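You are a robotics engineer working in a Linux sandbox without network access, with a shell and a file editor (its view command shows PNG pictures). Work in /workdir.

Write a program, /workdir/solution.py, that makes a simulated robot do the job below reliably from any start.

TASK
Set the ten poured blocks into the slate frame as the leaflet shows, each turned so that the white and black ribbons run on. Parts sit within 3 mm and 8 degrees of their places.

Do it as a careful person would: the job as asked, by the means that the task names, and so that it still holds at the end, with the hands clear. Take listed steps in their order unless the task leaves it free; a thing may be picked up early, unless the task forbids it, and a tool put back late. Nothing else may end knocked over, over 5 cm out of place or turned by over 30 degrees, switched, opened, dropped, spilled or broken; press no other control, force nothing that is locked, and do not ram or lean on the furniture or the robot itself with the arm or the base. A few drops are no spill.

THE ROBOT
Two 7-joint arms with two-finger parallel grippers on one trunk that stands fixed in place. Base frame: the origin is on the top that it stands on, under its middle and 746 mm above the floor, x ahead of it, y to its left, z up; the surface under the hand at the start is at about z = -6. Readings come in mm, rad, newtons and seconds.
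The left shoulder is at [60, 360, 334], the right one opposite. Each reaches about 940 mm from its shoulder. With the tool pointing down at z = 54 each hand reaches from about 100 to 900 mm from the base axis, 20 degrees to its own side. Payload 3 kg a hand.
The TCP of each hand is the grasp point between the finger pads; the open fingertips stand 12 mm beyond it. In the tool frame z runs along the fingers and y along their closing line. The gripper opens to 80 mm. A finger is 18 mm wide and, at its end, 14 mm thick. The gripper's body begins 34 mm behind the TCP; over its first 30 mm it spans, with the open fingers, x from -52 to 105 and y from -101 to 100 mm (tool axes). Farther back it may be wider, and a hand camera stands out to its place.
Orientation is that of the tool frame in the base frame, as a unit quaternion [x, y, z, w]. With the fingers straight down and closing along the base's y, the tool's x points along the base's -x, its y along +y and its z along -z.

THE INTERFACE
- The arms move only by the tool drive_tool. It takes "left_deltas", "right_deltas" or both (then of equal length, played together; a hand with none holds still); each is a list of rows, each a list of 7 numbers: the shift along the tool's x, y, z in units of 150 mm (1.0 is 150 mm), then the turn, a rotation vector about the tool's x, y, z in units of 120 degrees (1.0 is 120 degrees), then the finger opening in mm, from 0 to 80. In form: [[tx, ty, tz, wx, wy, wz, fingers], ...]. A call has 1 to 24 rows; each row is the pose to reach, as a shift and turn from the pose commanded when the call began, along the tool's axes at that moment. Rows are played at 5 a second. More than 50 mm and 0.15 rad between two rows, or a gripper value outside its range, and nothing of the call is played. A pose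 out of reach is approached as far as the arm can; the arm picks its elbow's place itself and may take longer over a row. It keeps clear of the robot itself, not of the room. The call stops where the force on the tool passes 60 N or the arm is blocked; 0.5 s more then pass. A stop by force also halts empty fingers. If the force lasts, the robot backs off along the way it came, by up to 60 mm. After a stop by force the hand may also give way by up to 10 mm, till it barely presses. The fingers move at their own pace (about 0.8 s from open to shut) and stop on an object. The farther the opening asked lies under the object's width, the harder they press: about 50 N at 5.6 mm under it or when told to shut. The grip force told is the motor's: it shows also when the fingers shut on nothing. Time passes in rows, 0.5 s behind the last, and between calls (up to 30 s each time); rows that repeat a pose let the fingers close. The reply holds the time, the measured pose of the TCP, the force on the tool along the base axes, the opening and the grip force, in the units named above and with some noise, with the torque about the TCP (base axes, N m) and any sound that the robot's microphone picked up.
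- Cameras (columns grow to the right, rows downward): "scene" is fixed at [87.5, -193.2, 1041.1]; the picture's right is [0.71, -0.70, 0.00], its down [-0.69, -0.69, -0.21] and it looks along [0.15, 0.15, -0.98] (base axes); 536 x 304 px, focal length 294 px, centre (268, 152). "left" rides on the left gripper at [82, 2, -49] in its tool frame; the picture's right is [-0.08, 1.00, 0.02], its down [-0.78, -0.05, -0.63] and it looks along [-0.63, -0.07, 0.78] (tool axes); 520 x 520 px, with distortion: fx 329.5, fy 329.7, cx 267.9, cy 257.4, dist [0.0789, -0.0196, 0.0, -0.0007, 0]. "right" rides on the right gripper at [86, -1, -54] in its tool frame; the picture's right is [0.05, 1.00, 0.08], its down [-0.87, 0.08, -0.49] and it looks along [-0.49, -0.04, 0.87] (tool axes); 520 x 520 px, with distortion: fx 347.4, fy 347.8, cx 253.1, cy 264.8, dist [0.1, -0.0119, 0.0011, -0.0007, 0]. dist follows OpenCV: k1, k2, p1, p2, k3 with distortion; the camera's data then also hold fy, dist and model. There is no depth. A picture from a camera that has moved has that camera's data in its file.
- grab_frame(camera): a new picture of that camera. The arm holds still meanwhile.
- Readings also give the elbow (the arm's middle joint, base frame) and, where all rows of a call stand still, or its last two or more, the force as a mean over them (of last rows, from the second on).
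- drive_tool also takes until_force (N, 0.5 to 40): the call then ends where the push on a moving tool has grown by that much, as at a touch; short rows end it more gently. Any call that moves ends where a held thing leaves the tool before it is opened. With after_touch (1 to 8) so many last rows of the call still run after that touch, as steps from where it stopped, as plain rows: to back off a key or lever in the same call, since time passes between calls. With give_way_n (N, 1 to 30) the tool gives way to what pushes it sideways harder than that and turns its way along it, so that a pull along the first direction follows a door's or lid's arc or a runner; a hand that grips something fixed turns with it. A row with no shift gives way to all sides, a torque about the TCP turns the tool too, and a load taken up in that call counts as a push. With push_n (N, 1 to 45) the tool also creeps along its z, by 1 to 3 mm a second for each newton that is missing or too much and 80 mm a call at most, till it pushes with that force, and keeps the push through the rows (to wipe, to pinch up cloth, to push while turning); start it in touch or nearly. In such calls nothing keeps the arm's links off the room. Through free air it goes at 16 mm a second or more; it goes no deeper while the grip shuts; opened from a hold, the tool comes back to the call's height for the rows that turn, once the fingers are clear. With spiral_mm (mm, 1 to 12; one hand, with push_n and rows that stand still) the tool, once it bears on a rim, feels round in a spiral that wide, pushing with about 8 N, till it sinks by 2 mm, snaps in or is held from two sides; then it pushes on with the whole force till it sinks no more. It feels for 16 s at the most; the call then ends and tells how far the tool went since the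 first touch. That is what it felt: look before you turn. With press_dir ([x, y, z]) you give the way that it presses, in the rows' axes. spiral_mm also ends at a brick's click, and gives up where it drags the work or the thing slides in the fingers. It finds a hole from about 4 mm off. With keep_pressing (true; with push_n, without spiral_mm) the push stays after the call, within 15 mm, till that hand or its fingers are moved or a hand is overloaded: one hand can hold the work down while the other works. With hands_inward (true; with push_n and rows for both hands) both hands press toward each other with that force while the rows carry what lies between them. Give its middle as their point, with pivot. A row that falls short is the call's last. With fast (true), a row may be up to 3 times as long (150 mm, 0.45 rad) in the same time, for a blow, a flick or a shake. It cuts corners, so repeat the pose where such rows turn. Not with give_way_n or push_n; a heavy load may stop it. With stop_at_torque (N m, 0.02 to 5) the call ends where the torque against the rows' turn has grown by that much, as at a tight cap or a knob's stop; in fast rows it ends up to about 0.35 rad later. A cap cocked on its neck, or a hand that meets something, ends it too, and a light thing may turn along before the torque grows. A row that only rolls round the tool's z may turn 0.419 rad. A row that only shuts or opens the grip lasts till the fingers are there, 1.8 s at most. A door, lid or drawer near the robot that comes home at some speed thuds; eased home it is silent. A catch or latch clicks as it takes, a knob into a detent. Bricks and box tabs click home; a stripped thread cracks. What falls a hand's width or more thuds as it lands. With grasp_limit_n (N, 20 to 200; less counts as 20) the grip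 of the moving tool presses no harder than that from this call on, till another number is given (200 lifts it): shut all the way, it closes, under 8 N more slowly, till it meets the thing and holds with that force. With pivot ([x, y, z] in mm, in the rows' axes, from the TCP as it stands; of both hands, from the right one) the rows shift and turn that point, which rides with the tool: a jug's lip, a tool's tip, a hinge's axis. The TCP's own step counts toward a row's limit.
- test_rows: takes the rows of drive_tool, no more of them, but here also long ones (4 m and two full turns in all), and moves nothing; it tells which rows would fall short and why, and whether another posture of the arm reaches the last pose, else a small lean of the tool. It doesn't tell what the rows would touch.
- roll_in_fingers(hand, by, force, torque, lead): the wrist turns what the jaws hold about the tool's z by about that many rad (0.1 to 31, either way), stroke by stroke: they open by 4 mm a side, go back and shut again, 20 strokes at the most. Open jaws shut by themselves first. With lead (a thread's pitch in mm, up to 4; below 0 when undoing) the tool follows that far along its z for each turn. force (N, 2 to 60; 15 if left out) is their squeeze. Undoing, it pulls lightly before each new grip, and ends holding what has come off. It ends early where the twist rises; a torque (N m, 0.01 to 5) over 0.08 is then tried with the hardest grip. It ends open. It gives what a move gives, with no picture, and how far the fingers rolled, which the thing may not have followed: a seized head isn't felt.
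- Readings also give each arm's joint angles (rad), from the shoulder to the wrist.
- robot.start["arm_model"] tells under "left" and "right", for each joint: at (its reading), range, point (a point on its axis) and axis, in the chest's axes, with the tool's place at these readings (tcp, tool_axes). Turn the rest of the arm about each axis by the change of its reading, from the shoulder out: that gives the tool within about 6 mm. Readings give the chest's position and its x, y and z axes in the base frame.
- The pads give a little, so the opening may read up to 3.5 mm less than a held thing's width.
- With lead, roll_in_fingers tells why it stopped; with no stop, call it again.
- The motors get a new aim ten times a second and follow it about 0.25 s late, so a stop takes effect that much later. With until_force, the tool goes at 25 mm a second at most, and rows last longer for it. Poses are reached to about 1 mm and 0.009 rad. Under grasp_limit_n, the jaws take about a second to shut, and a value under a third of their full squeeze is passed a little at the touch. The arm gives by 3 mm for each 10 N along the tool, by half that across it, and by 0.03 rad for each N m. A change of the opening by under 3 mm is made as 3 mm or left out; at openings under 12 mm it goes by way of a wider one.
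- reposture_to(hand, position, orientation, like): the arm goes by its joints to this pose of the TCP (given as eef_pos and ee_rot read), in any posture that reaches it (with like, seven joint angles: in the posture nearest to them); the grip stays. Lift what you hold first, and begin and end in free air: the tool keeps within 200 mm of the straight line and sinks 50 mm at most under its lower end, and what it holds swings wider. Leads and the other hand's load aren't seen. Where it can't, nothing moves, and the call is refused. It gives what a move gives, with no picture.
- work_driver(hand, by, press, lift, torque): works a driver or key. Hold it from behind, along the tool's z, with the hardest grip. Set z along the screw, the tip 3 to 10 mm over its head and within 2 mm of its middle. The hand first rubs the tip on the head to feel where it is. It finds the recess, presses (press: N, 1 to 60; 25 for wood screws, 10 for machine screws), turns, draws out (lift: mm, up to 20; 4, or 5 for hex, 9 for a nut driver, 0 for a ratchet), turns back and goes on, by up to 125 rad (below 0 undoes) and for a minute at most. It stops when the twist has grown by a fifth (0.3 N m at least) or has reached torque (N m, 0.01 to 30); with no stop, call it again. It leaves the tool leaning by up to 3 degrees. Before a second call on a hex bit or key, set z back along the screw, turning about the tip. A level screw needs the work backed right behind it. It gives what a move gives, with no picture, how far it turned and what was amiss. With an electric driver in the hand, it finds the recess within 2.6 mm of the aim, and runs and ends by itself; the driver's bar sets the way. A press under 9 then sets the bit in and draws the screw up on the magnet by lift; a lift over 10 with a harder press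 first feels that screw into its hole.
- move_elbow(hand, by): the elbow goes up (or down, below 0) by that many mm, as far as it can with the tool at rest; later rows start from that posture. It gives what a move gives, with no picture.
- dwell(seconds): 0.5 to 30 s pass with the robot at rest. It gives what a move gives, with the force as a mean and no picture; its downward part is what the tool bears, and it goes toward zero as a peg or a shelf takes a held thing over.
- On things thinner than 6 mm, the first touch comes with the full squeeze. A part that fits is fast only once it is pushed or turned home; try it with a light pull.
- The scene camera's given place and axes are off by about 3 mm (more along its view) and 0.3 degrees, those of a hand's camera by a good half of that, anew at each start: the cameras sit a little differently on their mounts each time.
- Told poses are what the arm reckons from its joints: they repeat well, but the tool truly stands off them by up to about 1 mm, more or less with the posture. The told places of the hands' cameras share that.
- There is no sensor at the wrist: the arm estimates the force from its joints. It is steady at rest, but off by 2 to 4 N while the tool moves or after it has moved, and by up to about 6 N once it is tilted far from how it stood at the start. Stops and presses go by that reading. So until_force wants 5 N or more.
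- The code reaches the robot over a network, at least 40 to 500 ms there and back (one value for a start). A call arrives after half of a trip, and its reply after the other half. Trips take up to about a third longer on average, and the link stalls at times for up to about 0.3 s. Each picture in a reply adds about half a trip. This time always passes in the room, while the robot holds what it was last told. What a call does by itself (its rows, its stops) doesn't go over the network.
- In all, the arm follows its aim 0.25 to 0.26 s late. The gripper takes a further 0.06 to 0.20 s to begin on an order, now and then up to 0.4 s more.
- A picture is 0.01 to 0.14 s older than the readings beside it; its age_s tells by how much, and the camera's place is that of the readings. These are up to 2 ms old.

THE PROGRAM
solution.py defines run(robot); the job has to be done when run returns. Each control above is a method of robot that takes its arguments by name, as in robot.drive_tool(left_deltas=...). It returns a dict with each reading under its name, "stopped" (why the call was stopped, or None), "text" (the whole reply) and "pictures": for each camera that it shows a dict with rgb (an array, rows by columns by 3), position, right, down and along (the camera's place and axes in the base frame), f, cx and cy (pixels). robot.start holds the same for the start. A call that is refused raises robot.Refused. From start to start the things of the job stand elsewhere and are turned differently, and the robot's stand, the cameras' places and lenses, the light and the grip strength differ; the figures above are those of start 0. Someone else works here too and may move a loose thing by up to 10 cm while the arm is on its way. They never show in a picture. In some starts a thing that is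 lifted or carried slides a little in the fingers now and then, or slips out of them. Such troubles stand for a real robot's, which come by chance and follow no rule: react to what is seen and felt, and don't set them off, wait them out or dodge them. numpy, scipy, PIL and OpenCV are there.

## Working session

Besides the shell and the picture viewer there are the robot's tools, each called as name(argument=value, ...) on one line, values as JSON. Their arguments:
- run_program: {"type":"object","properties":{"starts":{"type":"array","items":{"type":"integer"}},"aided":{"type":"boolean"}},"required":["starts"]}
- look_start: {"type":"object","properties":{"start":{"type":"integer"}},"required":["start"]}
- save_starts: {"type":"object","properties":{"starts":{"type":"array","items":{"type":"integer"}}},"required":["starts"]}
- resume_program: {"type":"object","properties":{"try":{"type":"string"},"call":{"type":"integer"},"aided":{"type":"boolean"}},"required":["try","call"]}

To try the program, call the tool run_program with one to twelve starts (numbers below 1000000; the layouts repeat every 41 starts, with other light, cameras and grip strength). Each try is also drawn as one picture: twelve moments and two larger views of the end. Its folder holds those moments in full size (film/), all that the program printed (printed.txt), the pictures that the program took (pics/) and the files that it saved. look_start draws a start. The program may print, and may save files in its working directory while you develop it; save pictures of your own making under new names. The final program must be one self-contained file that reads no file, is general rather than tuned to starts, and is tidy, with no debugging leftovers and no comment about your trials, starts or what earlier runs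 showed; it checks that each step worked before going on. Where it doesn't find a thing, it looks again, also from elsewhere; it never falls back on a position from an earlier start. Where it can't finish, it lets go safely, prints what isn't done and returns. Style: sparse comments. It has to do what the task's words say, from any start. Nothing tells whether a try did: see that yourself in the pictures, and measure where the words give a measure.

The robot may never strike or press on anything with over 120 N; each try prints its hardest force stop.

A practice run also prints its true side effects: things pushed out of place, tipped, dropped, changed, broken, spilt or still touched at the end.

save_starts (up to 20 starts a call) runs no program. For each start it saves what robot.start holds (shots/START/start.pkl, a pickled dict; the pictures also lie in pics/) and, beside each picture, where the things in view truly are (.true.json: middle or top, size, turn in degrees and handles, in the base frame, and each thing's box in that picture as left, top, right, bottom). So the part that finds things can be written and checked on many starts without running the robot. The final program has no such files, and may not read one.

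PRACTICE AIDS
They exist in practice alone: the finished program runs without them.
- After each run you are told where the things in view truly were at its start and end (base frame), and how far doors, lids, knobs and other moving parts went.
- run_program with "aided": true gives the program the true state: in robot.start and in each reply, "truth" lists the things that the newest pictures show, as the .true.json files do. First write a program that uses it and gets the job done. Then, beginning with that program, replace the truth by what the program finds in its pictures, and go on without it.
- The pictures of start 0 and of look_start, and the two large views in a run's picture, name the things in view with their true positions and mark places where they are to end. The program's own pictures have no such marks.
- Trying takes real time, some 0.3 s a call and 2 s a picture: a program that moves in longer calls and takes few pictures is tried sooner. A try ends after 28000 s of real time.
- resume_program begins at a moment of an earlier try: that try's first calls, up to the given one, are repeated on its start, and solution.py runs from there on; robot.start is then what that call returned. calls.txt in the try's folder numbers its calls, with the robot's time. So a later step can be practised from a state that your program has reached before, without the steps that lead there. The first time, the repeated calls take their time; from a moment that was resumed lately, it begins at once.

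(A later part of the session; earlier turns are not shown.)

```bash
cd /workdir; cat src/a_head.py src/b_motion.py
```

```text
"""Sets the ten poured blocks into the slate frame as the leaflet shows.

Lengths are in mm and angles in rad, in the base frame. A tool pose is [x, y, z, yaw, lean];
a positive lean raises the camera's side of the hand. A block's place is [x, y, z, yaw, roll],
with z at its lowest point; a roll about its own y is 0 when it lies face up.
"""
from collections import Counter
from contextlib import suppress
from copy import copy
from itertools import product

import cv2
import numpy as np
from scipy.optimize import least_squares
from scipy.spatial.transform import Rotation

HANDS = ("left", "right")

# Proportions of the set, in block widths. The frame's x runs along it, its y away from the brass plate.
LOW, TALL = 0.391, 0.719
RIM, FLOOR = 0.406, 0.234
SLAB = np.array([3.109, 1.5])
POCKET, PITCH = 0.523, 1.172
POCKETS = np.array([[PITCH * (column - 2), y] for column in range(5) for y in (0.734, -0.438)])
BRASS, BRASS_AT, BRASS_TOP = np.array([0.76, 0.129]), np.array([0, -1.241]), 0.431

# A block has the number of its pocket. The leaflet's steps: the low blocks chequerwise, then the tall ones.
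STEPS = ((8, 7, 4, 3, 0), (9, 6, 5, 2, 1))
HEIGHTS = np.array([LOW if k in STEPS[0] else TALL for k in range(10)])
NAMES = [("low " if k in STEPS[0] else "tall ") + ("purple", "blue", "green", "yellow", "red")[k // 2] for k in range(10)]

# Proportions of the leaflet, in its widths.
LEAFLET_DEPTH, LEAFLET_SLOPE, LEAFLET_HEIGHT = 0.468, np.pi / 3, 0.632
PANEL_AT, PANEL_UNIT = np.array([0.24, 0.1675]), 0.0706  # its view from above, and a block's width there

TIP = 12.0


def other(hand):
    return HANDS[hand == "left"]


def wrap(angle):
    return (angle + np.pi) % (2 * np.pi) - np.pi


def turn(yaw):
    c, s = np.cos(yaw), np.sin(yaw)
    return np.array([[c, -s, 0], [s, c, 0], [0, 0, 1]])


def tool_axes(pose):
    """The tool's axes as columns, for one pose or an array of them."""
    cy, sy, cl, sl = np.cos(pose[..., 3]), np.sin(pose[..., 3]), np.cos(pose[..., 4]), np.sin(pose[..., 4])
    entries = [-cy * cl, -sy, -cy * sl, -sy * cl, cy, -sy * sl, sl, 0 * sl, -cl]
    return np.stack(entries, -1).reshape(*pose.shape[:-1], 3, 3)


def pose_of(position, axes):
    return np.r_[position, np.arctan2(-axes[0, 1], axes[1, 1]), np.arctan2(axes[2, 0], -axes[2, 2])]


def block_axes(place):
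    return turn(place[3]) @ Rotation.from_rotvec([0, place[4], 0]).as_matrix()


def is_near(place, other_place, distance, angle=np.pi):
    return np.linalg.norm(place[:2] - other_place[:2]) < distance and abs(wrap(place[3] - other_place[3])) <= angle


def raised(pose, by):
    return pose + np.array([0, 0, by, 0, 0])


def outside(excess):
    """Signed distance to a solid, from how far a point lies beyond each of its bounds."""
    return np.linalg.norm(np.maximum(excess, 0), axis=-1) + np.minimum(excess.max(-1), 0)


def box_distance(points, centre, half, yaw=0.0):
    return outside(np.abs((points - centre) @ turn(yaw)) - half)


class Scene:
    """What is known of the things on the table."""

    def __init__(self):
        self.table = -5.0
        self.unit = 46.0      # a block's width
        self.frame = None     # x, y, yaw
        self.leaflet = None   # x, y of the middle of its front foot, yaw, width
        self.blocks = {}      # number: place
        self.seated = set()

    def move_frame(self, frame):
        self.frame = frame
        self.blocks.update({k: self.seat(k) for k in self.seated})

    def seat(self, k):
        x, y, yaw = self.frame
        offset = turn(yaw) @ [*POCKETS[k], FLOOR] * self.unit
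        return np.r_[offset + [x, y, self.table], yaw, 0]

    def is_in_seat(self, k, place):
        seat = self.seat(k)
        return is_near(place, seat, 3, 0.1) and abs(place[2] - seat[2]) < 3 and not place[4]

    def forget(self, k):
        self.seated.discard(k)
        return self.blocks.pop(k, None)

    def half_size(self, k):
        return np.array([1, 1, HEIGHTS[k]]) * self.unit / 2

    def block_box(self, k, place=None):
        place = self.blocks[k] if place is None else place
        cos, sin = abs(np.cos(place[4])), abs(np.sin(place[4]))
        half = np.array([[cos, 0, sin], [0, 1, 0], [sin, 0, cos]]) @ self.half_size(k)
        return place[:3] + [0, 0, half[2]], half, place[3]

    def place_of(self, k, centre, axes):
        """A block's place from its middle and axes. A tumbled one counts as rolled about its most level side."""
        yaw, roll = np.arctan2(axes[1, 0], axes[0, 0]), 0.0
        if axes[2, 2] < np.cos(0.15):
            hinge = axes[:, int(abs(axes[2, 1]) < abs(axes[2, 0]) + 0.1)]
            yaw = np.arctan2(-hinge[0], hinge[1])
            roll = np.arctan2(axes[:, 2] @ turn(yaw)[:, 0], axes[2, 2]) % (2 * np.pi)
            if roll > np.pi + 0.15:
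                yaw, roll = yaw + np.pi, 2 * np.pi - roll
        place = np.r_[centre, yaw, roll]
        return raised(place, -self.block_box(k, place)[1][2])

    def lies_plainly(self, k):
        return self.blocks[k][2] < self.table + 5 and not self.blocks[k][4]

    def frame_box(self):
        half = np.append(SLAB, RIM / 2) * self.unit
        return np.append(self.frame[:2], self.table + half[2]), half, self.frame[2]

    def boxes(self, without=None):
        boxes = [self.block_box(k) for k in self.blocks if k != without]
        return boxes + ([self.frame_box()] if self.frame is not None else [])

    def leaflet_distance(self, points):
        """Distance to the leaflet and to the wall, which may stand right behind it."""
        x, y, yaw, width = self.leaflet
        side, back, up = np.moveaxis((points - [x, y, self.table]) @ turn(yaw), -1, 0)
        face = np.maximum(up * np.cos(LEAFLET_SLOPE) - back * np.sin(LEAFLET_SLOPE), up - LEAFLET_HEIGHT * width)
        wedge = outside(np.stack([np.abs(side) - width / 2, np.maximum(face, -back)], -1))
        return np.minimum(wedge, LEAFLET_DEPTH * width - back)


# ---------------------------------------------------------------- arms and paths

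# Balls (x, y, z, radius) that cover the hand and wrist in the tool's axes, and the robot's fixed parts.
HAND_BALLS = np.array([[0, y, z, 24] for y in range(-80, 81, 32) for z in (-57, -91)]
                      + [[-38, 0, -62, 19], [-38, 0, -72, 19], [88, 0, -66, 21], [55, 0, -84, 12],
                         [-22, 62, -135, 27], [0, 0, -140, 46], [0, 0, -192, 48], [0, 0, -243, 48]], float)
COLUMN_BALLS = np.array([[60, y, z, 62] for y in (-360, 360) for z in range(150, 271, 40)], float)
MAST_BALLS = np.array([[0, 0, 10, 50], [0, 0, 45, 42]]
                      + [[18 - 0.21 * z, 0, z, 16] for z in (*range(120, 420, 25), *range(420, 1000, 45))], float)
MAST_PLATE = np.array([-17.0, 0, 95]), np.array([93.0, 26, 11])
FOOT_RADIUS, FOOT_HEIGHT = 105.0, 150.0

ROOM_GAP = 10.0
TIP_GAP = 3.0  # the fingertips never touch the frame
ROW_SHIFT, ROW_TURN = 45.0, 0.135


def finger_balls(opening):
    outline = [(x, out, 9, 3) for x in (-6, 0, 6) for out in (3, 11)]
    outline += [(x, out, z, 4) for x in (-5, 5) for out, z in ((11, -2), (14, -12), (19, -24))]
    return np.array([[x, side * (opening / 2 + out), z, r] for x, out, z, r in outline for side in (-1, 1)])


def tip_depth(lean):
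    """How far the fingertips' lowest corner lies under the TCP."""
    return TIP * np.cos(lean) + 9 * abs(np.sin(lean))


def place_balls(balls, poses):
    return poses[..., None, :3] + balls[:, :3] @ np.swapaxes(tool_axes(poses), -1, -2)


def ball_gap(centres, radii, balls):
    """Smallest gap between each set of moving balls and the fixed ones."""
    flat, fixed = centres.reshape(-1, 3).astype(np.float32), balls.astype(np.float32)
    squares = (flat ** 2).sum(1)[:, None] - 2 * flat @ fixed[:, :3].T + (fixed[:, :3] ** 2).sum(1)
    gaps = (np.sqrt(np.maximum(squares, 0)) - fixed[:, 3]).min(1)
    return (gaps.reshape(centres.shape[:-1]) - radii).min(-1)


def row_count(start, end):
    step = end - start
    return np.maximum(np.linalg.norm(step[..., :3], axis=-1) / ROW_SHIFT, np.linalg.norm(step[..., 3:], axis=-1) / ROW_TURN)


class Arm:
    """Kinematics of one arm, for many postures at once."""

    LINK_RADII = np.array([60, 60, 62, 62, 60, 60, 60, 58, 55, 52, 52], float)

    def __init__(self, name, start):
        model, chest = start["arm_model"][name], np.array(start["chest position"])
        self.name = name
        self.at = np.array(model["at"])
        self.limits = np.array(model["range"]).T
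        self.axis = np.array(model["axis"])
        self.point = np.array(model["point"]) + chest
        self.tcp = np.array(model["tcp"]) + chest
        self.tool = np.array(model["tool_axes"]).T
        self.cross = np.array([np.cross(np.eye(3), axis) for axis in self.axis])
        self.base = self.point[0, :2]

    def forward(self, joints):
        rotation, shift = np.eye(3)[None], np.zeros((len(joints), 3))
        points, axes = np.empty((2, len(joints), 7, 3))
        for i, angle in enumerate((joints - self.at).T[:, :, None, None]):
            points[:, i], axes[:, i] = rotation @ self.point[i] + shift, rotation @ self.axis[i]
            cross = self.cross[i]
            rotation = rotation @ (np.eye(3) + np.sin(angle) * cross + (1 - np.cos(angle)) * (cross @ cross))
            shift = points[:, i] - rotation @ self.point[i]
        return rotation @ self.tcp + shift, rotation @ self.tool, points, axes

    def follow(self, joints, paths):
        """Joint angles along tool paths by least joint motion, as the robot moves, and each path's worst miss."""
        history, miss = [], np.zeros(len(paths))
        for poses in np.swapaxes(paths, 0, 1):
            wanted = tool_axes(poses)
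            for _ in range(2):
                tcp, tool, points, axes = self.forward(joints)
                error = np.hstack([poses[:, :3] - tcp, 100 * np.cross(tool, wanted, axis=1).sum(2)])
                jacobian = np.concatenate([np.cross(axes, tcp[:, None] - points), 200 * axes], 2)
                step = self.least_step(jacobian, error)
                bounded = np.clip(joints + step, *self.limits) - joints
                stuck = np.abs(bounded - step) > 1e-9
                if stuck.any():
                    bounded *= stuck
                    rest = error - np.einsum("nj,nji->ni", bounded, jacobian)
                    step = bounded + self.least_step(jacobian * ~stuck[..., None], rest)
                joints = np.clip(joints + step, *self.limits)
            miss = np.maximum(miss, np.linalg.norm(error, axis=1))
            history.append(joints)
        return np.stack(history, 1), miss

    @staticmethod
    def least_step(jacobian, error):
        square = np.swapaxes(jacobian, 1, 2) @ jacobian + 4 * np.eye(6)
        return np.clip((jacobian @ np.linalg.solve(square, error[..., None]))[..., 0], -0.5, 0.5)

    def balls(self, joints, carried):
        """Centres of the balls on the links, followed by those of the balls that the tool carries."""
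        tcp, tool, points, axes = self.forward(joints)
        shoulder, upper, elbow, wrist = points[:, 1], points[:, 2] - points[:, 1], points[:, 3], points[:, 5]
        back = axes[:, 4] * np.sign(np.sum(axes[:, 4] * (elbow - wrist), 1))[:, None]
        links = [shoulder + 68 * axes[:, 1], shoulder - 68 * axes[:, 1], shoulder + 0.4 * upper, shoulder + 0.8 * upper,
                 elbow + 55 * axes[:, 3], elbow - 55 * axes[:, 3], wrist + 270 * back,
                 wrist + 180 * back + 30 * axes[:, 5], wrist + 90 * back + 60 * axes[:, 5],
                 wrist + 75 * axes[:, 5], wrist]
        centres = np.hstack([np.stack(links, 1), tcp[:, None] + carried[:, :3] @ np.swapaxes(tool, 1, 2)])
        return centres, np.append(self.LINK_RADII, carried[:, 3])


class Route:
    def __init__(self, cost, waypoints, joints):
        self.cost, self.waypoints, self.joints = cost, waypoints, joints


class Planner:
    """Finds tool paths that the arm can follow clear of the room and of the robot itself."""

    STEPS_PER_LEG = 12

    def __init__(self, scene, arms):
        self.scene, self.arms = scene, arms
        self.random = np.random.default_rng(0)

    def fixed_gap(self, centres, radii):
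        off_axis = np.min([np.linalg.norm(centres[..., :2] - arm.base, axis=-1) for arm in self.arms.values()], 0)
        foot = outside(np.stack([off_axis - FOOT_RADIUS, centres[..., 2] - FOOT_HEIGHT], -1))
        solid = (np.minimum(foot, box_distance(centres, *MAST_PLATE)) - radii).min(-1)
        return np.minimum(ball_gap(centres, radii, np.vstack([MAST_BALLS, COLUMN_BALLS])), solid)

    def room_gap(self, centres, radii):
        if self.scene.leaflet is None:
            return np.full(centres.shape[:-2], 1e3)
        return (self.scene.leaflet_distance(centres) - radii).min(-1)

    def hand_gap(self, pose, opening, without):
        """Gap that hand and fingers keep to everything but one block."""
        balls = np.vstack([HAND_BALLS, finger_balls(opening)])
        centres, radii = place_balls(balls, pose), balls[:, 3]
        gaps = [(box_distance(centres, *box) - radii).min() for box in self.scene.boxes(without)]
        return min(*gaps, gaps[-1] - TIP_GAP / 2, (centres[:, 2] - radii).min() - self.scene.table,
                   self.room_gap(centres, radii) - ROOM_GAP + 2, self.fixed_gap(centres, radii) + 1)

    def way_out(self, place, margin):
        """The level shift that brings a block out from under an arm's foot, which overhangs the table."""
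        base = min((arm.base for arm in self.arms.values()), key=lambda base: np.linalg.norm(place[:2] - base))
        away = place[:2] - base
        distance = outside(np.abs(away @ turn(place[3])[:2, :2]) - self.scene.unit / 2)
        return np.r_[away / np.linalg.norm(away) * max(0, FOOT_RADIUS + margin - distance), 0, 0, 0]

    def gaps(self, hand, joints, other_joints, loaded):
        arm = self.arms[hand]
        between = [[0, 0, 18, 0.75 * self.scene.unit]] if loaded else [[0, y, 0, 16] for y in (-36, 36)]
        centres, radii = arm.balls(joints, np.vstack([HAND_BALLS, between]))
        links = len(arm.LINK_RADII)
        height = (centres[:, :links, 2] - radii[:links]).min(1) - self.scene.table
        room = np.minimum(self.room_gap(centres[:, 2:], radii[2:]), height - 60)
        other_centres, other_radii = self.arms[other(hand)].balls(other_joints[None], HAND_BALLS)
        own = np.linalg.norm(centres[:, :4, None] - centres[:, None, links - 2:], axis=-1)
        robot = np.min([self.fixed_gap(centres[:, 3:], radii[3:]),
                        ball_gap(centres[:, 3:], radii[3:], np.column_stack([other_centres[0], other_radii])),
                        (own - radii[:4, None] - radii[links - 2:]).min((1, 2))], 0)
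        return room - ROOM_GAP, robot

    def is_roomy(self, hand, joints):
        centres, radii = self.arms[hand].balls(joints[None], HAND_BALLS)
        return self.room_gap(centres[:, 2:], radii[2:])[0] > 40

    def swing_is_clear(self, hand, start, goal, other_joints):
        way = np.linspace(start, goal, 40)
        room, robot = self.gaps(hand, way, other_joints, False)
        centres, radii = self.arms[hand].balls(way, np.vstack([HAND_BALLS, finger_balls(80)]))
        lowest = (centres[..., 2] - radii).min(1)
        return all(gap.min() > min(wanted, gap[0] - 1) for gap, wanted in ((room, 25), (robot, 15), (lowest, 90)))

    def detours(self, hand, start, goal, count):
        """Pairs of poses to pass between start and goal: the straight way first, then ever wider ones."""
        base = self.arms[hand].base
        middle = (start + goal) / 2
        outward = (middle[:2] - base) / np.linalg.norm(middle[:2] - base)
        hub = np.array([*(base + 430 * outward), middle[2]])
        pairs = [(start + (goal - start) / 3, goal - (goal - start) / 3),
                 (np.r_[hub, start[3:]], np.r_[hub, goal[3:]]),
                 (np.r_[start[:2], max(start[2], 190), start[3:]], np.r_[goal[:2], max(goal[2], 190), goal[3:]])]
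        while len(pairs) < count:
            shares = np.sort(self.random.uniform(0, 1, (2, 2)), 0)[:, [0, 0, 0, 1, 1]]
            pair = start + (goal - start) * shares
            pair[:, :2] += self.random.normal(0, 1, (2, 2)) * self.random.choice([30, 70, 130])
            pair[:, 2] += self.random.choice([0, 0, 80, 200])
            pairs.append(pair)
        return pairs[:count]

    def routes(self, hand, trips, other_joints, loaded=False, detours=3):
        """For each trip (joints, start, goal, last), the routes by way of goal to last, best first."""
        owners, waypoints = [], []
        for i, (_, start, goal, last) in enumerate(trips):
            short = wrap(goal[3] - start[3])
            for spin in (short, short - np.copysign(2 * np.pi, short)):
                if abs(spin) < 5.6:
                    end = np.r_[goal[:3], start[3] + spin, goal[4]]
                    for pair in self.detours(hand, start, end, detours):
                        owners.append(i)
                        waypoints.append([start, *pair, end, end + last - goal])
        found = [[] for _ in trips]
        for first in range(0, len(owners), 150):
            batch = slice(first, first + 150)
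            joints = np.array([trips[i][0] for i in owners[batch]])
            for i, route in zip(owners[batch], self.rate(hand, joints, np.array(waypoints[batch]), other_joints, loaded)):
                if route:
                    found[i].append(route)
        return [sorted(routes, key=lambda route: route.cost) for routes in found]

    def rate(self, hand, joints, waypoints, other_joints, loaded):
        arm, steps = self.arms[hand], self.STEPS_PER_LEG
        shares = np.arange(1, steps + 1)[:, None] / steps
        paths = waypoints[:, :-1, None] + np.diff(waypoints, axis=1)[:, :, None] * shares
        history, miss = arm.follow(joints, paths.reshape(len(joints), -1, 5))
        history = np.concatenate([joints[:, None], history], 1)
        for n, way in enumerate(waypoints):
            folded = history[n, 3 * steps:, 3].max() > arm.limits[1, 3] - 0.07
            if miss[n] > 8 or folded or np.abs(np.diff(history[n], axis=0)).max() > 0.55:
                yield None
                continue
            room, robot = self.gaps(hand, history[n], other_joints, loaded)
            if room.min() < min(0, room[0] - 1) or robot.min() < min(0, robot[0] - 1):
                yield None
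                continue
            slack = np.minimum(history[n] - arm.limits[0], arm.limits[1] - history[n]).min(1)
            strain = 0.5 * np.maximum(25 - room, 0) + 0.6 * np.maximum(20 - robot, 0) + 120 * np.maximum(0.15 - slack, 0)
            strain += 60 * np.maximum(0.9 - history[n, :, 3], 0) + 80 * np.maximum(0.45 - history[n, :, 5], 0)  # stretched elbow, wrist
            cost = row_count(way[:-1], way[1:]).sum() + strain[steps // 2:].max() + strain[-1] + strain.mean()
            yield Route(cost, way[1:], history[n, 3 * steps])


class Grip:
    """A way to take a block: from which side, with what lean, how far off its middle and how deep."""

    def __init__(self, side, lean, shift, deep):
        self.side, self.lean, self.shift, self.deep = side, lean, shift, deep

    def pose(self, scene, k, place):
        height = HEIGHTS[k] * scene.unit
        depth = min(height - 5, 17) if self.deep else (0.175 if HEIGHTS[k] == LOW else 0.25) * scene.unit
        yaw = place[3] + self.side * np.pi / 2
        ahead = turn(yaw)[:2, 0] * (self.shift + 6 * np.sin(self.lean))
        return np.r_[place[:2] + ahead, place[2] + height - depth + tip_depth(self.lean), yaw, self.lean]

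    def hover(self, scene, k, place, slanted):
        """The pose above the grip in which the block clears all others."""
        pose = self.pose(scene, k, place)
        rise = scene.table + (FLOOR + TALL) * scene.unit + 12 - place[2]
        pose[:2] += slanted * rise * np.tan(pose[4]) * turn(pose[3])[:2, 0]
        return raised(pose, max(rise, 30))


class Tipping(Grip):
    """A way to take a tumbled block at a point in its own axes, so that it rolls as the hand leans."""

    def __init__(self, side, lean, point, roll):
        super().__init__(side, lean, np.linalg.norm(point), True)
        self.point, self.roll = point, roll

    def pose(self, scene, k, place):
        lean = self.lean + (1 - self.side) * (place[4] - self.roll)
        pose = np.r_[scene.block_box(k, place)[0] + block_axes(place) @ self.point, place[3] + self.side * np.pi / 2, lean]
        pose[:3] -= 6 * tool_axes(pose)[:, 2]
        return pose

    def hover(self, scene, k, place, slanted):
        return raised(super().hover(scene, k, place, slanted), 15)
```

```bash
cd /workdir; cat src/c1_core.py; sed -n 1,270p src/c2_eyes.py
```

```text
# ---------------------------------------------------------------- pictures and edges

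# A finger as a chain of convex parts in the tool's axes, with y counted outward from its pad.
FINGER_LEVELS = [[[x, y, z] for x in (-wide, wide) for y in (inner, outer)]
                 for z, wide, inner, outer in ((13, 11, -2, 16), (-11, 12, -2, 22), (-26, 14, 10, 36), (-40, 16, 10, 44))]
FINGER_PARTS = np.array([lower + upper for lower, upper in zip(FINGER_LEVELS, FINGER_LEVELS[1:])], float)


def corners(half):
    return np.array([[-1, -1], [1, -1], [1, 1], [-1, 1]]) * half


def ring(centre, half, z):
    """The four sides of a level rectangle."""
    points = np.column_stack([centre + corners(half), np.full(4, z)])
    return np.stack([points, np.roll(points, -1, 0)], 1)


def pieces(edges, length):
    """Cuts edges into pieces of about that length, leaving out their very ends."""
    cut = []
    for start, end in edges:
        size = np.linalg.norm(end - start)
        points = start + np.linspace(0.03, size - 0.03, max(1, round(size / length)) + 1)[:, None] * (end - start) / size
        cut.extend(zip(points[:-1], points[1:]))
    return np.array(cut)


def halves(edges):
    middles = edges.mean(1)
    return np.concatenate([np.stack([edges[:, 0], middles], 1), np.stack([middles, edges[:, 1]], 1)])


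def behind_box(points, eye, centre, half, axes):
    """Which points a box hides from the eye."""
    start = (eye - centre) @ axes
    bounds = (np.stack([-half, half]) - start) / ((points - eye) @ axes + 1e-9)[..., None, :]
    enter, leave = bounds.min(-2).max(-1), bounds.max(-2).min(-1)
    return (enter < leave) & (enter < 1) & (leave > 0)


def remap(image, pixels, border=cv2.BORDER_REPLICATE):
    count = pixels.size // 2
    table = np.resize(pixels.astype(np.float32), (count // 500 + 1, 500, 2))
    values = cv2.remap(image, table, None, cv2.INTER_LINEAR, borderMode=border)
    return values.reshape(-1, *image.shape[2:])[:count].reshape(pixels.shape[:-1] + image.shape[2:])


class View:
    """A picture of a hand's camera. Its mount holds the shift and turn that correct the camera's told place."""

    def __init__(self, picture, hand, state, mount):
        self.hand, self.mount = hand, mount
        self.rgb = picture["rgb"].astype(np.float32)
        self.log = cv2.GaussianBlur(np.log(self.rgb + 15), None, 0.7)
        self.eye = np.array(picture["position"], float)
        self.axes = np.array([picture[name] for name in ("right", "down", "along")], float)
        self.focal = np.array([picture["f"], picture.get("fy", picture["f"])])
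        self.middle = np.array([picture["cx"], picture["cy"]])
        self.distortion = picture.get("dist", np.zeros(5))
        self.tcp = np.array(state[hand + "_eef_pos"])
        self.tool = Rotation.from_quat(state[hand + "_ee_rot"]).as_matrix()
        self.free = np.ones(self.rgb.shape[:2], np.uint8)
        for side, part in product((-1, 1), FINGER_PARTS):
            outline = (part + [0, state[hand + "_opening"] / 2, 0]) * [1, side, 1]
            pixels = self.project(outline @ self.tool.T + self.tcp)
            cv2.fillConvexPoly(self.free, cv2.convexHull(np.int32(pixels)), 0)

    def unmasked(self):
        view = copy(self)
        view.free = np.ones_like(self.free)
        return view

    def project(self, points, mount=None):
        mount = self.mount if mount is None else mount
        local = (points - self.eye) @ self.axes.T
        local = local + np.cross(mount[3:], local) + mount[:3]
        x, y = np.moveaxis(np.clip(local[..., :2] / np.maximum(local[..., 2:], 1e-3), -1.6, 1.6), -1, 0)
        k1, k2, p1, p2, k3 = self.distortion
        square = np.minimum(x * x + y * y, 2)
        radial = 1 + square * (k1 + square * (k2 + square * k3))
        bent = [x * radial + 2 * p1 * x * y + p2 * (square + 2 * x * x), y * radial + p1 * (square + 2 * y * y) + 2 * p2 * x * y]
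        return np.stack(bent, -1) * self.focal + self.middle

    def shows(self, pixels):
        return remap(self.free, pixels, cv2.BORDER_CONSTANT) > 0

    def flatten(self, origin, across, down, columns, rows):
        """The picture on a grid in a plane, and where it is valid."""
        grid = origin + np.arange(columns)[:, None] * across + np.arange(rows)[:, None, None] * down
        pixels = self.project(grid)
        valid = self.shows(pixels)
        steps = np.linalg.norm(np.diff(pixels, axis=1), axis=-1)[valid[:, 1:]]
        blur = 0.4 * np.median(steps) if steps.size else 0
        return remap(cv2.GaussianBlur(self.rgb, None, blur) if blur > 0.5 else self.rgb, pixels), valid

    def edge_peaks(self, ends, reach):
        """Offsets and weights of the straight colour steps that run alongside each piece."""
        along = ends[:, 1] - ends[:, 0]
        normals = along[:, ::-1] * [1, -1] / np.linalg.norm(along, axis=1)[:, None]
        offsets = np.arange(-reach - 2, reach + 3)
        points = ends[:, :1] + np.linspace(0, 1, 9)[:, None] * along[:, None]
        pixels = points[:, :, None] + offsets[:, None] * normals[:, None, None]
        colours = remap(self.log, pixels)
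        slopes = (colours[:, :, 2:] - colours[:, :, :-2]) / 2
        strength = np.linalg.norm(slopes.mean(1), axis=-1)
        scatter = np.linalg.norm(slopes.std(1), axis=-1)
        before, here, after = strength[:, :-2], strength[:, 1:-1], strength[:, 2:]
        peak = (here > before) & (here >= after) & self.shows(pixels).all(1)[:, 2:-2]
        shift = np.clip((after - before) / (2 * (2 * here - before - after) + 1e-9), -0.5, 0.5)
        weights = peak * here ** 2 / (here ** 2 + 2 * scatter[:, 1:-1] ** 2 + 0.015 ** 2)
        return normals, offsets[2:-2] + shift, weights


def fit_edges(views, outline, guess, spread, tries=0, reach=5):
    """Fits a model to the edges in the views.

    outline(parameters) gives the ends of the model's visible pieces in each view. With tries, so many
    parameter sets within the spread round the guess are rated first. Returns the parameters and the
    share of the pieces that lie on an edge.
    """
    best = np.zeros(len(guess))
    for reach, tries, widths in ((reach, tries, (2.5, 1.8, 1.2, 1.0)), (4, 0, (1.2, 1.0, 0.8, 0.8))):
        ends = outline(guess + best * spread)
        found = [view.edge_peaks(part, reach) for view, part in zip(views, ends) if len(part)]
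        if not found:
            return guess, 0.0
        normals, offsets, weights = (np.concatenate(part) for part in zip(*found))
        strongest = np.argsort(-weights, 1)[:, :max(3, reach // 2)]
        offsets, weights = np.take_along_axis(offsets, strongest, 1), np.take_along_axis(weights, strongest, 1)
        middles = np.concatenate(ends).mean(1)
        moved = [np.concatenate(outline(guess + (best + step) * spread)).mean(1) for step in 0.01 * np.eye(len(guess))]
        slopes = ((np.array(moved) - middles) * normals).sum(-1) / 0.01
        offsets = offsets + (best @ slopes)[:, None]

        def votes(trials, width):
            misses = offsets - (trials @ slopes)[..., None]
            return misses, weights * np.exp(-0.5 * (misses / width) ** 2)

        trials = best[None]
        if tries:
            trials = np.random.default_rng(0).normal(0, 1, (tries, len(guess))) * np.linspace(0, 1.2, tries)[:, None] ** 0.5
            scores = np.concatenate([votes(part, 2.5)[1].max(-1).sum(-1) for part in np.array_split(trials, tries // 200 + 1)])
            trials = trials[np.argsort(0.2 * (trials ** 2).sum(1) - scores)[:40]]
        for width in widths:
            misses, vote = votes(trials, width)
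            chosen = vote.argmax(-1)[..., None]
            miss, vote = np.take_along_axis(misses, chosen, -1)[..., 0], np.take_along_axis(vote, chosen, -1)[..., 0]
            weighted = slopes * vote[:, None] / 0.7 ** 2
            trials = trials + np.linalg.solve(weighted @ slopes.T + np.eye(len(guess)), weighted @ miss[..., None] - trials[..., None])[..., 0]
        support = votes(trials, 1.0)[1].max(-1)
        winner = np.argmax(support.sum(1) - 0.2 * (trials ** 2).sum(1))
        best = trials[winner]
    return guess + best * spread, support[winner].mean()


# ---------------------------------------------------------------- finding things

SLAB_INSIDE = np.array(list(product(np.linspace(-2.95, 2.95, 7), (-1.36, -0.6, 0.4, 1.36))))
SLAB_AROUND = pieces(ring(0, SLAB + 0.2, 0), 0.8).mean(1)[:, :2]
PANEL_EDGES = pieces(np.concatenate([ring(0, SLAB, 0), ring(BRASS_AT, BRASS, 0)]
                                    + [ring(pocket, 0.495, 0) for pocket in POCKETS]), 0.8)[..., :2]
TOP_EDGES = pieces(np.concatenate([ring(0, SLAB, RIM), ring(BRASS_AT, BRASS, BRASS_TOP)]
                                  + [ring(pocket, POCKET, RIM) for pocket in POCKETS]), 0.35)
FOOT_EDGES = pieces(ring(0, SLAB, 0), 0.35)
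FLOOR_EDGES = pieces(ring(0, POCKET, FLOOR), 0.35)
ROUNDING = 0.024  # of a block's edges
MOUNT_SPREAD, POSE_SPREAD = np.repeat([1.1, 0.002], 3), np.repeat([0.4, 0.0007], 3)

# A block's face is compared on a disc of points, which fits on it at any turn.
FACE_STEPS, FACE_YAWS = 15, np.arange(36) * np.pi / 18
DISC = np.array([(x, y) for y in range(-7, 8) for x in range(-7, 8) if x * x + y * y <= 50]) / FACE_STEPS
LEVELS = (FLOOR, RIM, FLOOR + LOW, FLOOR + TALL)  # where a block's underside can rest on the frame
SURE, LIKELY, DOUBTFUL, POSSIBLE = 0.85, 0.77, 0.68, 0.57  # likenesses of a face
TABLE_CORNERS = np.array([[-100, -600], [920, 740]])
TABLE_GRID = np.array(list(product(range(100, 600, 15), range(-400, 560, 15), [0])), float)

# A cube's corners, its sides' normals with the face first, and points on these sides.
CUBE = np.array(list(product((-1, 1), repeat=3)))
SIDES = np.array([np.roll([0, 0, sign], axis) for axis in range(3) for sign in (1, -1)])
SKIN = np.array([[np.roll([u, v, sign], axis) for u, v in product((-0.85, -0.3, 0.3, 0.85), repeat=2)]
                 for axis in range(3) for sign in (1, -1)])
SHADING = np.linalg.qr(np.column_stack([np.tile(np.eye(3), (len(DISC), 1)), np.repeat(DISC, 3, 0)]))[0].astype(np.float32)


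def describe(faces):
    """Each face's pattern, as a unit vector free of shading in which colour counts most, and its tint."""
    faces = np.sqrt(faces + 5)
    mean = faces.mean(1)
    patterns = (faces - 0.55 * faces.mean(2, keepdims=True)).reshape(len(faces), -1)
    patterns -= patterns @ SHADING @ SHADING.T
    return patterns / (np.linalg.norm(patterns, axis=1, keepdims=True) + 1e-3), mean / mean.mean(1, keepdims=True) - 1


def block_edges(height, eye):
    """The pieces of a rounded block's outline and creases that show from the eye, in its own axes."""
    inner = np.array([0.5, 0.5, height / 2]) - ROUNDING
    top, bottom = ring(0, inner[:2], inner[2]), ring(0, inner[:2], -inner[2])
    edges = pieces(np.concatenate([top, bottom, np.stack([bottom[:, 0], top[:, 0]], 1)]), 0.2)
    middles = edges.mean(1)
    normals = np.sign(middles) * np.isclose(np.abs(middles), inner)
    facing = normals * (eye - middles)
    sides = (facing > 0).sum(1, keepdims=True)
    outward = normals * np.where(sides == 2, 1, np.abs(facing).sum(1, keepdims=True) - np.abs(facing))
    return (edges + ROUNDING * (outward / np.linalg.norm(outward, axis=1, keepdims=True))[:, None])[sides[:, 0] > 0]


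def on_leaflet(points, leaflets, table):
    """Where points of the view from above lie, for one leaflet (x, y, yaw, width) or an array of them."""
    x, y, yaw, width = np.moveaxis(leaflets, -1, 0)[..., None]
    side, up = (PANEL_AT + PANEL_UNIT * points).T
    side, back, up = side * width, up * width * np.cos(LEAFLET_SLOPE), up * width * np.sin(LEAFLET_SLOPE)
    return np.stack([x + side * np.cos(yaw) - back * np.sin(yaw), y + side * np.sin(yaw) + back * np.cos(yaw), table + up], -1)


def on_frame(points, frames, table):
    """Where points of the frame's top lie, for an array of frames (x, y, yaw, block width)."""
    x, y, yaw, unit = np.moveaxis(frames, -1, 0)[..., None]
    side, back = points[:, 0] * unit, points[:, 1] * unit
    return np.stack([x + side * np.cos(yaw) - back * np.sin(yaw), y + side * np.sin(yaw) + back * np.cos(yaw),
                     table + RIM * unit + 0 * side], -1)


def find_slabs(views, cues, place, size, yaws, hidden):
    """Likely places (x, y, yaw, size) of a dark slab on light ground. place(points, places) lays its points out."""
    points = np.vstack([SLAB_INSIDE, SLAB_AROUND])
    pattern = np.r_[-np.ones(len(SLAB_INSIDE)), np.ones(len(SLAB_AROUND))].astype(np.float32)
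    images = [[cv2.GaussianBlur(cue, None, 1.5) for cue in cues(*cv2.split(view.log))] for view in views]

    def rate(middles):
        places = middles.copy()
        places[:, :2] = 2 * middles[:, :2] - place(np.zeros((1, 2)), middles)[:, 0, :2]
        laid, total = place(points, places), 0
        for view, layers in zip(views, images):
            pixels = view.project(laid)
            seen = view.shows(pixels)
            count = seen.sum(1, keepdims=True) + 1e-3
            wanted, *shown = (seen * (values - (seen * values).sum(1, keepdims=True) / count)
                              for values in [pattern] + [remap(layer, pixels) for layer in layers])
            for values in shown:
                likeness = (values * wanted).sum(1) / np.sqrt(((values ** 2).sum(1) + 0.1) * ((wanted ** 2).sum(1) + 1))
                total = total + np.maximum(likeness - 0.2, 0) ** 2 * seen.mean(1) ** 2
        return total, places

    grid = np.array(list(product(np.arange(100, 900, 15.0), np.arange(-600, 700, 15.0), [0], [size])))
    spots = np.column_stack([grid[:, :2], np.full(len(grid), place(np.zeros((1, 2)), grid[:1])[0, 0, 2])])
    darker = np.zeros(len(grid), bool)
    for view, layers in zip(views, images):
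        contrast = cv2.blur(sum(layers), (151, 151)) - cv2.blur(sum(layers), (31, 31))
        darker |= (remap(contrast, view.project(spots)) > 0.06) & ~hidden(view, spots)
    if not darker.any():
        return []
    middles = np.concatenate([grid[darker] + [0, 0, yaw, 0] for yaw in yaws])
    scores = np.concatenate([rate(part)[0] for part in np.array_split(middles, len(middles) // 2000 + 1)])
    random, found = np.random.default_rng(0), []
    for _ in range(6):
        best = middles[scores.argmax()]
        scores[np.linalg.norm(middles[:, :2] - best[:2], axis=1) < 45] = 0
        for share in (1, 0.6, 0.3, 0.15):
            trials = np.vstack([best, best + random.normal(0, share, (250, 4)) * [8, 8, 0.1, 0.05 * size]])
            trials[:, 3] = np.clip(trials[:, 3], 0.85 * size, 1.15 * size)
            rated, places = rate(trials)
            best = trials[rated.argmax()]
        found.append(places[rated.argmax()])
    return found


class Load:
    """A block in a hand, with its middle and axes in the tool's axes."""

    def __init__(self, scene, hand, k, grip, pose):
        self.hand, self.k, self.grip, self.source = hand, k, grip, scene.blocks[k]
        tool = tool_axes(pose)
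        self.centre = (scene.block_box(k)[0] - pose[:3]) @ tool * [1, 0, 1]
        self.axes = tool.T @ block_axes(np.r_[pose[:3], pose[3] - grip.side * np.pi / 2, self.source[4]])

    def pose(self, scene, place):
        """The tool's pose that puts the block at that place, leaning little more or less than planned."""
        pose = pose_of(scene.block_box(self.k, place)[0], block_axes(place) @ self.axes.T)
        planned = self.grip.pose(scene, self.k, place)[4]
        pose[4] = np.clip(pose[4], planned - 0.15, planned + 0.15)
        pose[:3] -= tool_axes(pose) @ self.centre
        return pose


class Eyes:
    """Measures the scene in the pictures of the hands' cameras."""

    def __init__(self, robot, scene):
        self.robot, self.scene = robot, scene
        self.mounts = {hand: np.zeros(6) for hand in HANDS}
        self.patterns = self.tints = None
        self.certainty = np.zeros(10)

    def take(self, hand, state):
        return View(self.robot.grab_frame(camera=hand)["pictures"][hand], hand, state, self.mounts[hand])

    def focus(self, hand, distance):
        """A point in the tool's axes that shows near the picture's middle, on the side away from the fingers."""
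        start = self.robot.start
        camera = start["pictures"][hand]
        aim = np.array(camera["along"]) - 0.12 * np.array(camera["down"])
        point = camera["position"] + distance * aim / np.linalg.norm(aim)
        return Rotation.from_quat(start[hand + "_ee_rot"]).inv().apply(point - start[hand + "_eef_pos"])

    def behind_leaflet(self, view, points):
        if self.scene.leaflet is None:
            return np.zeros(points.shape[:-1], bool)
        x, y, yaw, width = self.scene.leaflet
        axes = Rotation.from_euler("xz", [LEAFLET_SLOPE, yaw]).as_matrix()
        half = np.array([0.5, 0.37, 0.005]) * width
        return behind_box(points, view.eye, [x, y, self.scene.table] + axes[:, 1] * half[1], half, axes)

    def hidden(self, view, points, without=()):
        covered = ~view.shows(view.project(points)) | self.behind_leaflet(view, points)
        for k in self.scene.blocks.keys() - set(without):
            centre, half, yaw = self.scene.block_box(k)
            covered |= behind_box(points, view.eye, centre, half + 2, turn(yaw))
        return covered

    # ---- the leaflet

    def fit_leaflet(self, views, guess, spread):
        def lay(leaflet):
            return on_leaflet(PANEL_EDGES.reshape(-1, 2), leaflet[:4], self.scene.table + leaflet[4]).reshape(-1, 2, 3)

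        guess = np.append(guess, 0)
        front = turn(guess[2]) @ [0, -np.sin(LEAFLET_SLOPE), np.cos(LEAFLET_SLOPE)]
        sight = [view.eye - lay(guess)[0, 0] for view in views]
        views = [view for view, way in zip(views, sight) if way @ front > 0.3 * np.linalg.norm(way)]
        seen = [view.shows(view.project(lay(guess))).all(1) for view in views]
        if sum(part.mean() for part in seen) < 0.6:
            return guess, 0.0
        return fit_edges(views, lambda leaflet: [view.project(lay(leaflet)[part]) for view, part in zip(views, seen)],
                         guess, spread, 3000, 10)

    def find_leaflet(self, views):
        table = self.scene.table
        guesses = find_slabs(views, lambda r, g, b: [np.minimum(r, np.minimum(g, b))],
                             lambda points, places: on_leaflet(points, places, table), 420, np.arange(-3.4, 0.3, 0.2), self.hidden)
        fits = [self.fit_leaflet(views, guess, np.array([3, 3, 0.04, 8, 3])) for guess in guesses]
        leaflet, support = max(fits, key=lambda fit: fit[1], default=(None, 0))
        if support > 0.45:
            self.scene.leaflet = leaflet[:4]
        return support > 0.45

    def read_leaflet(self, view):
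        """Cuts each block's face out of the leaflet's view from above, and turns it all ways round."""
        spread = np.array([4, 4, 0.03, 8, 0.7])
        leaflet, _ = self.fit_leaflet([view], self.scene.leaflet, 1.5 * spread)
        leaflet, support = self.fit_leaflet([view], leaflet[:4], spread)
        disc = np.concatenate([DISC @ turn(yaw)[:2, :2] for yaw in FACE_YAWS])
        pixels = view.project(np.array([on_leaflet(pocket + disc, leaflet[:4], self.scene.table + leaflet[4]) for pocket in POCKETS]))
        if support < 0.5 or not view.shows(pixels).all():
            return False
        step = np.median(np.linalg.norm(np.diff(pixels[0], axis=0), axis=1))
        faces = remap(cv2.GaussianBlur(view.rgb, None, 0.4 * step), pixels).reshape(-1, len(DISC), 3)
        self.patterns, self.tints = (part.reshape(10, len(FACE_YAWS), -1) for part in describe(faces))
        self.scene.leaflet = leaflet[:4]
        return True

    # ---- the frame, as x, y, z, yaw and a block's width

    def known_frame(self):
        x, y, yaw = self.scene.frame
        return np.array([x, y, self.scene.table, yaw, self.scene.unit])

    def adopt_frame(self, frame):
        self.scene.table, self.scene.unit = frame[2], frame[4]
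        self.scene.move_frame(frame[[0, 1, 3]])

    @staticmethod
    def lay(edges, frame):
        return edges @ turn(frame[3]).T * frame[4] + frame[:3]

    def frame_edges(self, view, frame):
        """The visible pieces of the frame's edges, in its own axes."""
        eye = (view.eye - frame[:3]) @ turn(frame[3]) / frame[4]
        foot = ~behind_box(FOOT_EDGES, eye, np.array([0, 0, RIM / 2]), np.append(SLAB - 0.005, RIM / 2), np.eye(3)).any(1)
        edges = [TOP_EDGES, FOOT_EDGES[foot]]
        for pocket in np.column_stack([POCKETS, np.zeros(10)]):
            at_rim = FLOOR_EDGES + (eye - pocket - FLOOR_EDGES) * (RIM - FLOOR) / (eye[2] - FLOOR)
            edges.append(pocket + FLOOR_EDGES[np.abs(at_rim[..., :2]).max((1, 2)) < POCKET - 0.03])
        edges = halves(np.concatenate(edges)) if eye[2] < 4.5 else np.concatenate(edges)
        covered = self.hidden(view, self.lay(edges, frame), self.scene.seated)
        for k in self.scene.seated:
            half = np.array([1, 1, HEIGHTS[k]]) / 2
            covered |= behind_box(edges, eye, np.append(POCKETS[k], FLOOR + half[2]), half + 0.035, np.eye(3))
        return edges[~covered.any(1)]

    def shows_frame_well(self, view):
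        edges = self.frame_edges(view, self.known_frame())
        lengthwise = np.abs(edges[:, 1, 0] - edges[:, 0, 0]) > 0.01
        return min(lengthwise.sum(), (~lengthwise).sum()) >= 14

    def fit_frame(self, views, guess, spread, tries, reach):
        edges = [self.frame_edges(view, guess) for view in views]
        if sum(map(len, edges)) < 25:
            return guess, 0.0
        return fit_edges(views, lambda frame: [view.project(self.lay(part, frame)) for view, part in zip(views, edges)],
                         guess, spread, tries, reach)

    def track_frame(self, views):
        """Measures the frame anew near its known place."""
        known = self.known_frame()
        frame, support = self.fit_frame(views, known, np.array([1.2, 1.2, 0.7, 0.008, 0]), 800, 8)
        far, far_support = self.fit_frame(views, known, np.array([3.5, 3.5, 0.7, 0.025, 0]), 5000, 26)
        if far_support > support + 0.08:
            frame, support = self.fit_frame(views, far, np.array([1, 1, 0.5, 0.008, 0]), 0, 4)
        if support > 0.55:
            self.adopt_frame(frame)
        return support > 0.55

    def find_frame(self, views):
        scene = self.scene
        guesses = find_slabs(views, lambda r, g, b: [r, r - b], lambda points, places: on_frame(points, places, scene.table),
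                             scene.unit, np.arange(0, np.pi, 0.2), self.hidden)
        guesses = [np.array([x, y, scene.table, yaw + way_round, unit if scene.frame is None else scene.unit])
                   for x, y, yaw, unit in guesses[:4] for way_round in (0, np.pi)]
        spread = np.array([3, 3, 3, 0.03, 1] if scene.frame is None else [4, 4, 0.7, 0.04, 0])
        if scene.frame is not None:
            guesses.append(self.known_frame())
        for view in views if scene.seated else []:
            for _, k, place in self.sightings(view, scene.seated, TABLE_CORNERS, FLOOR)[:3]:
```

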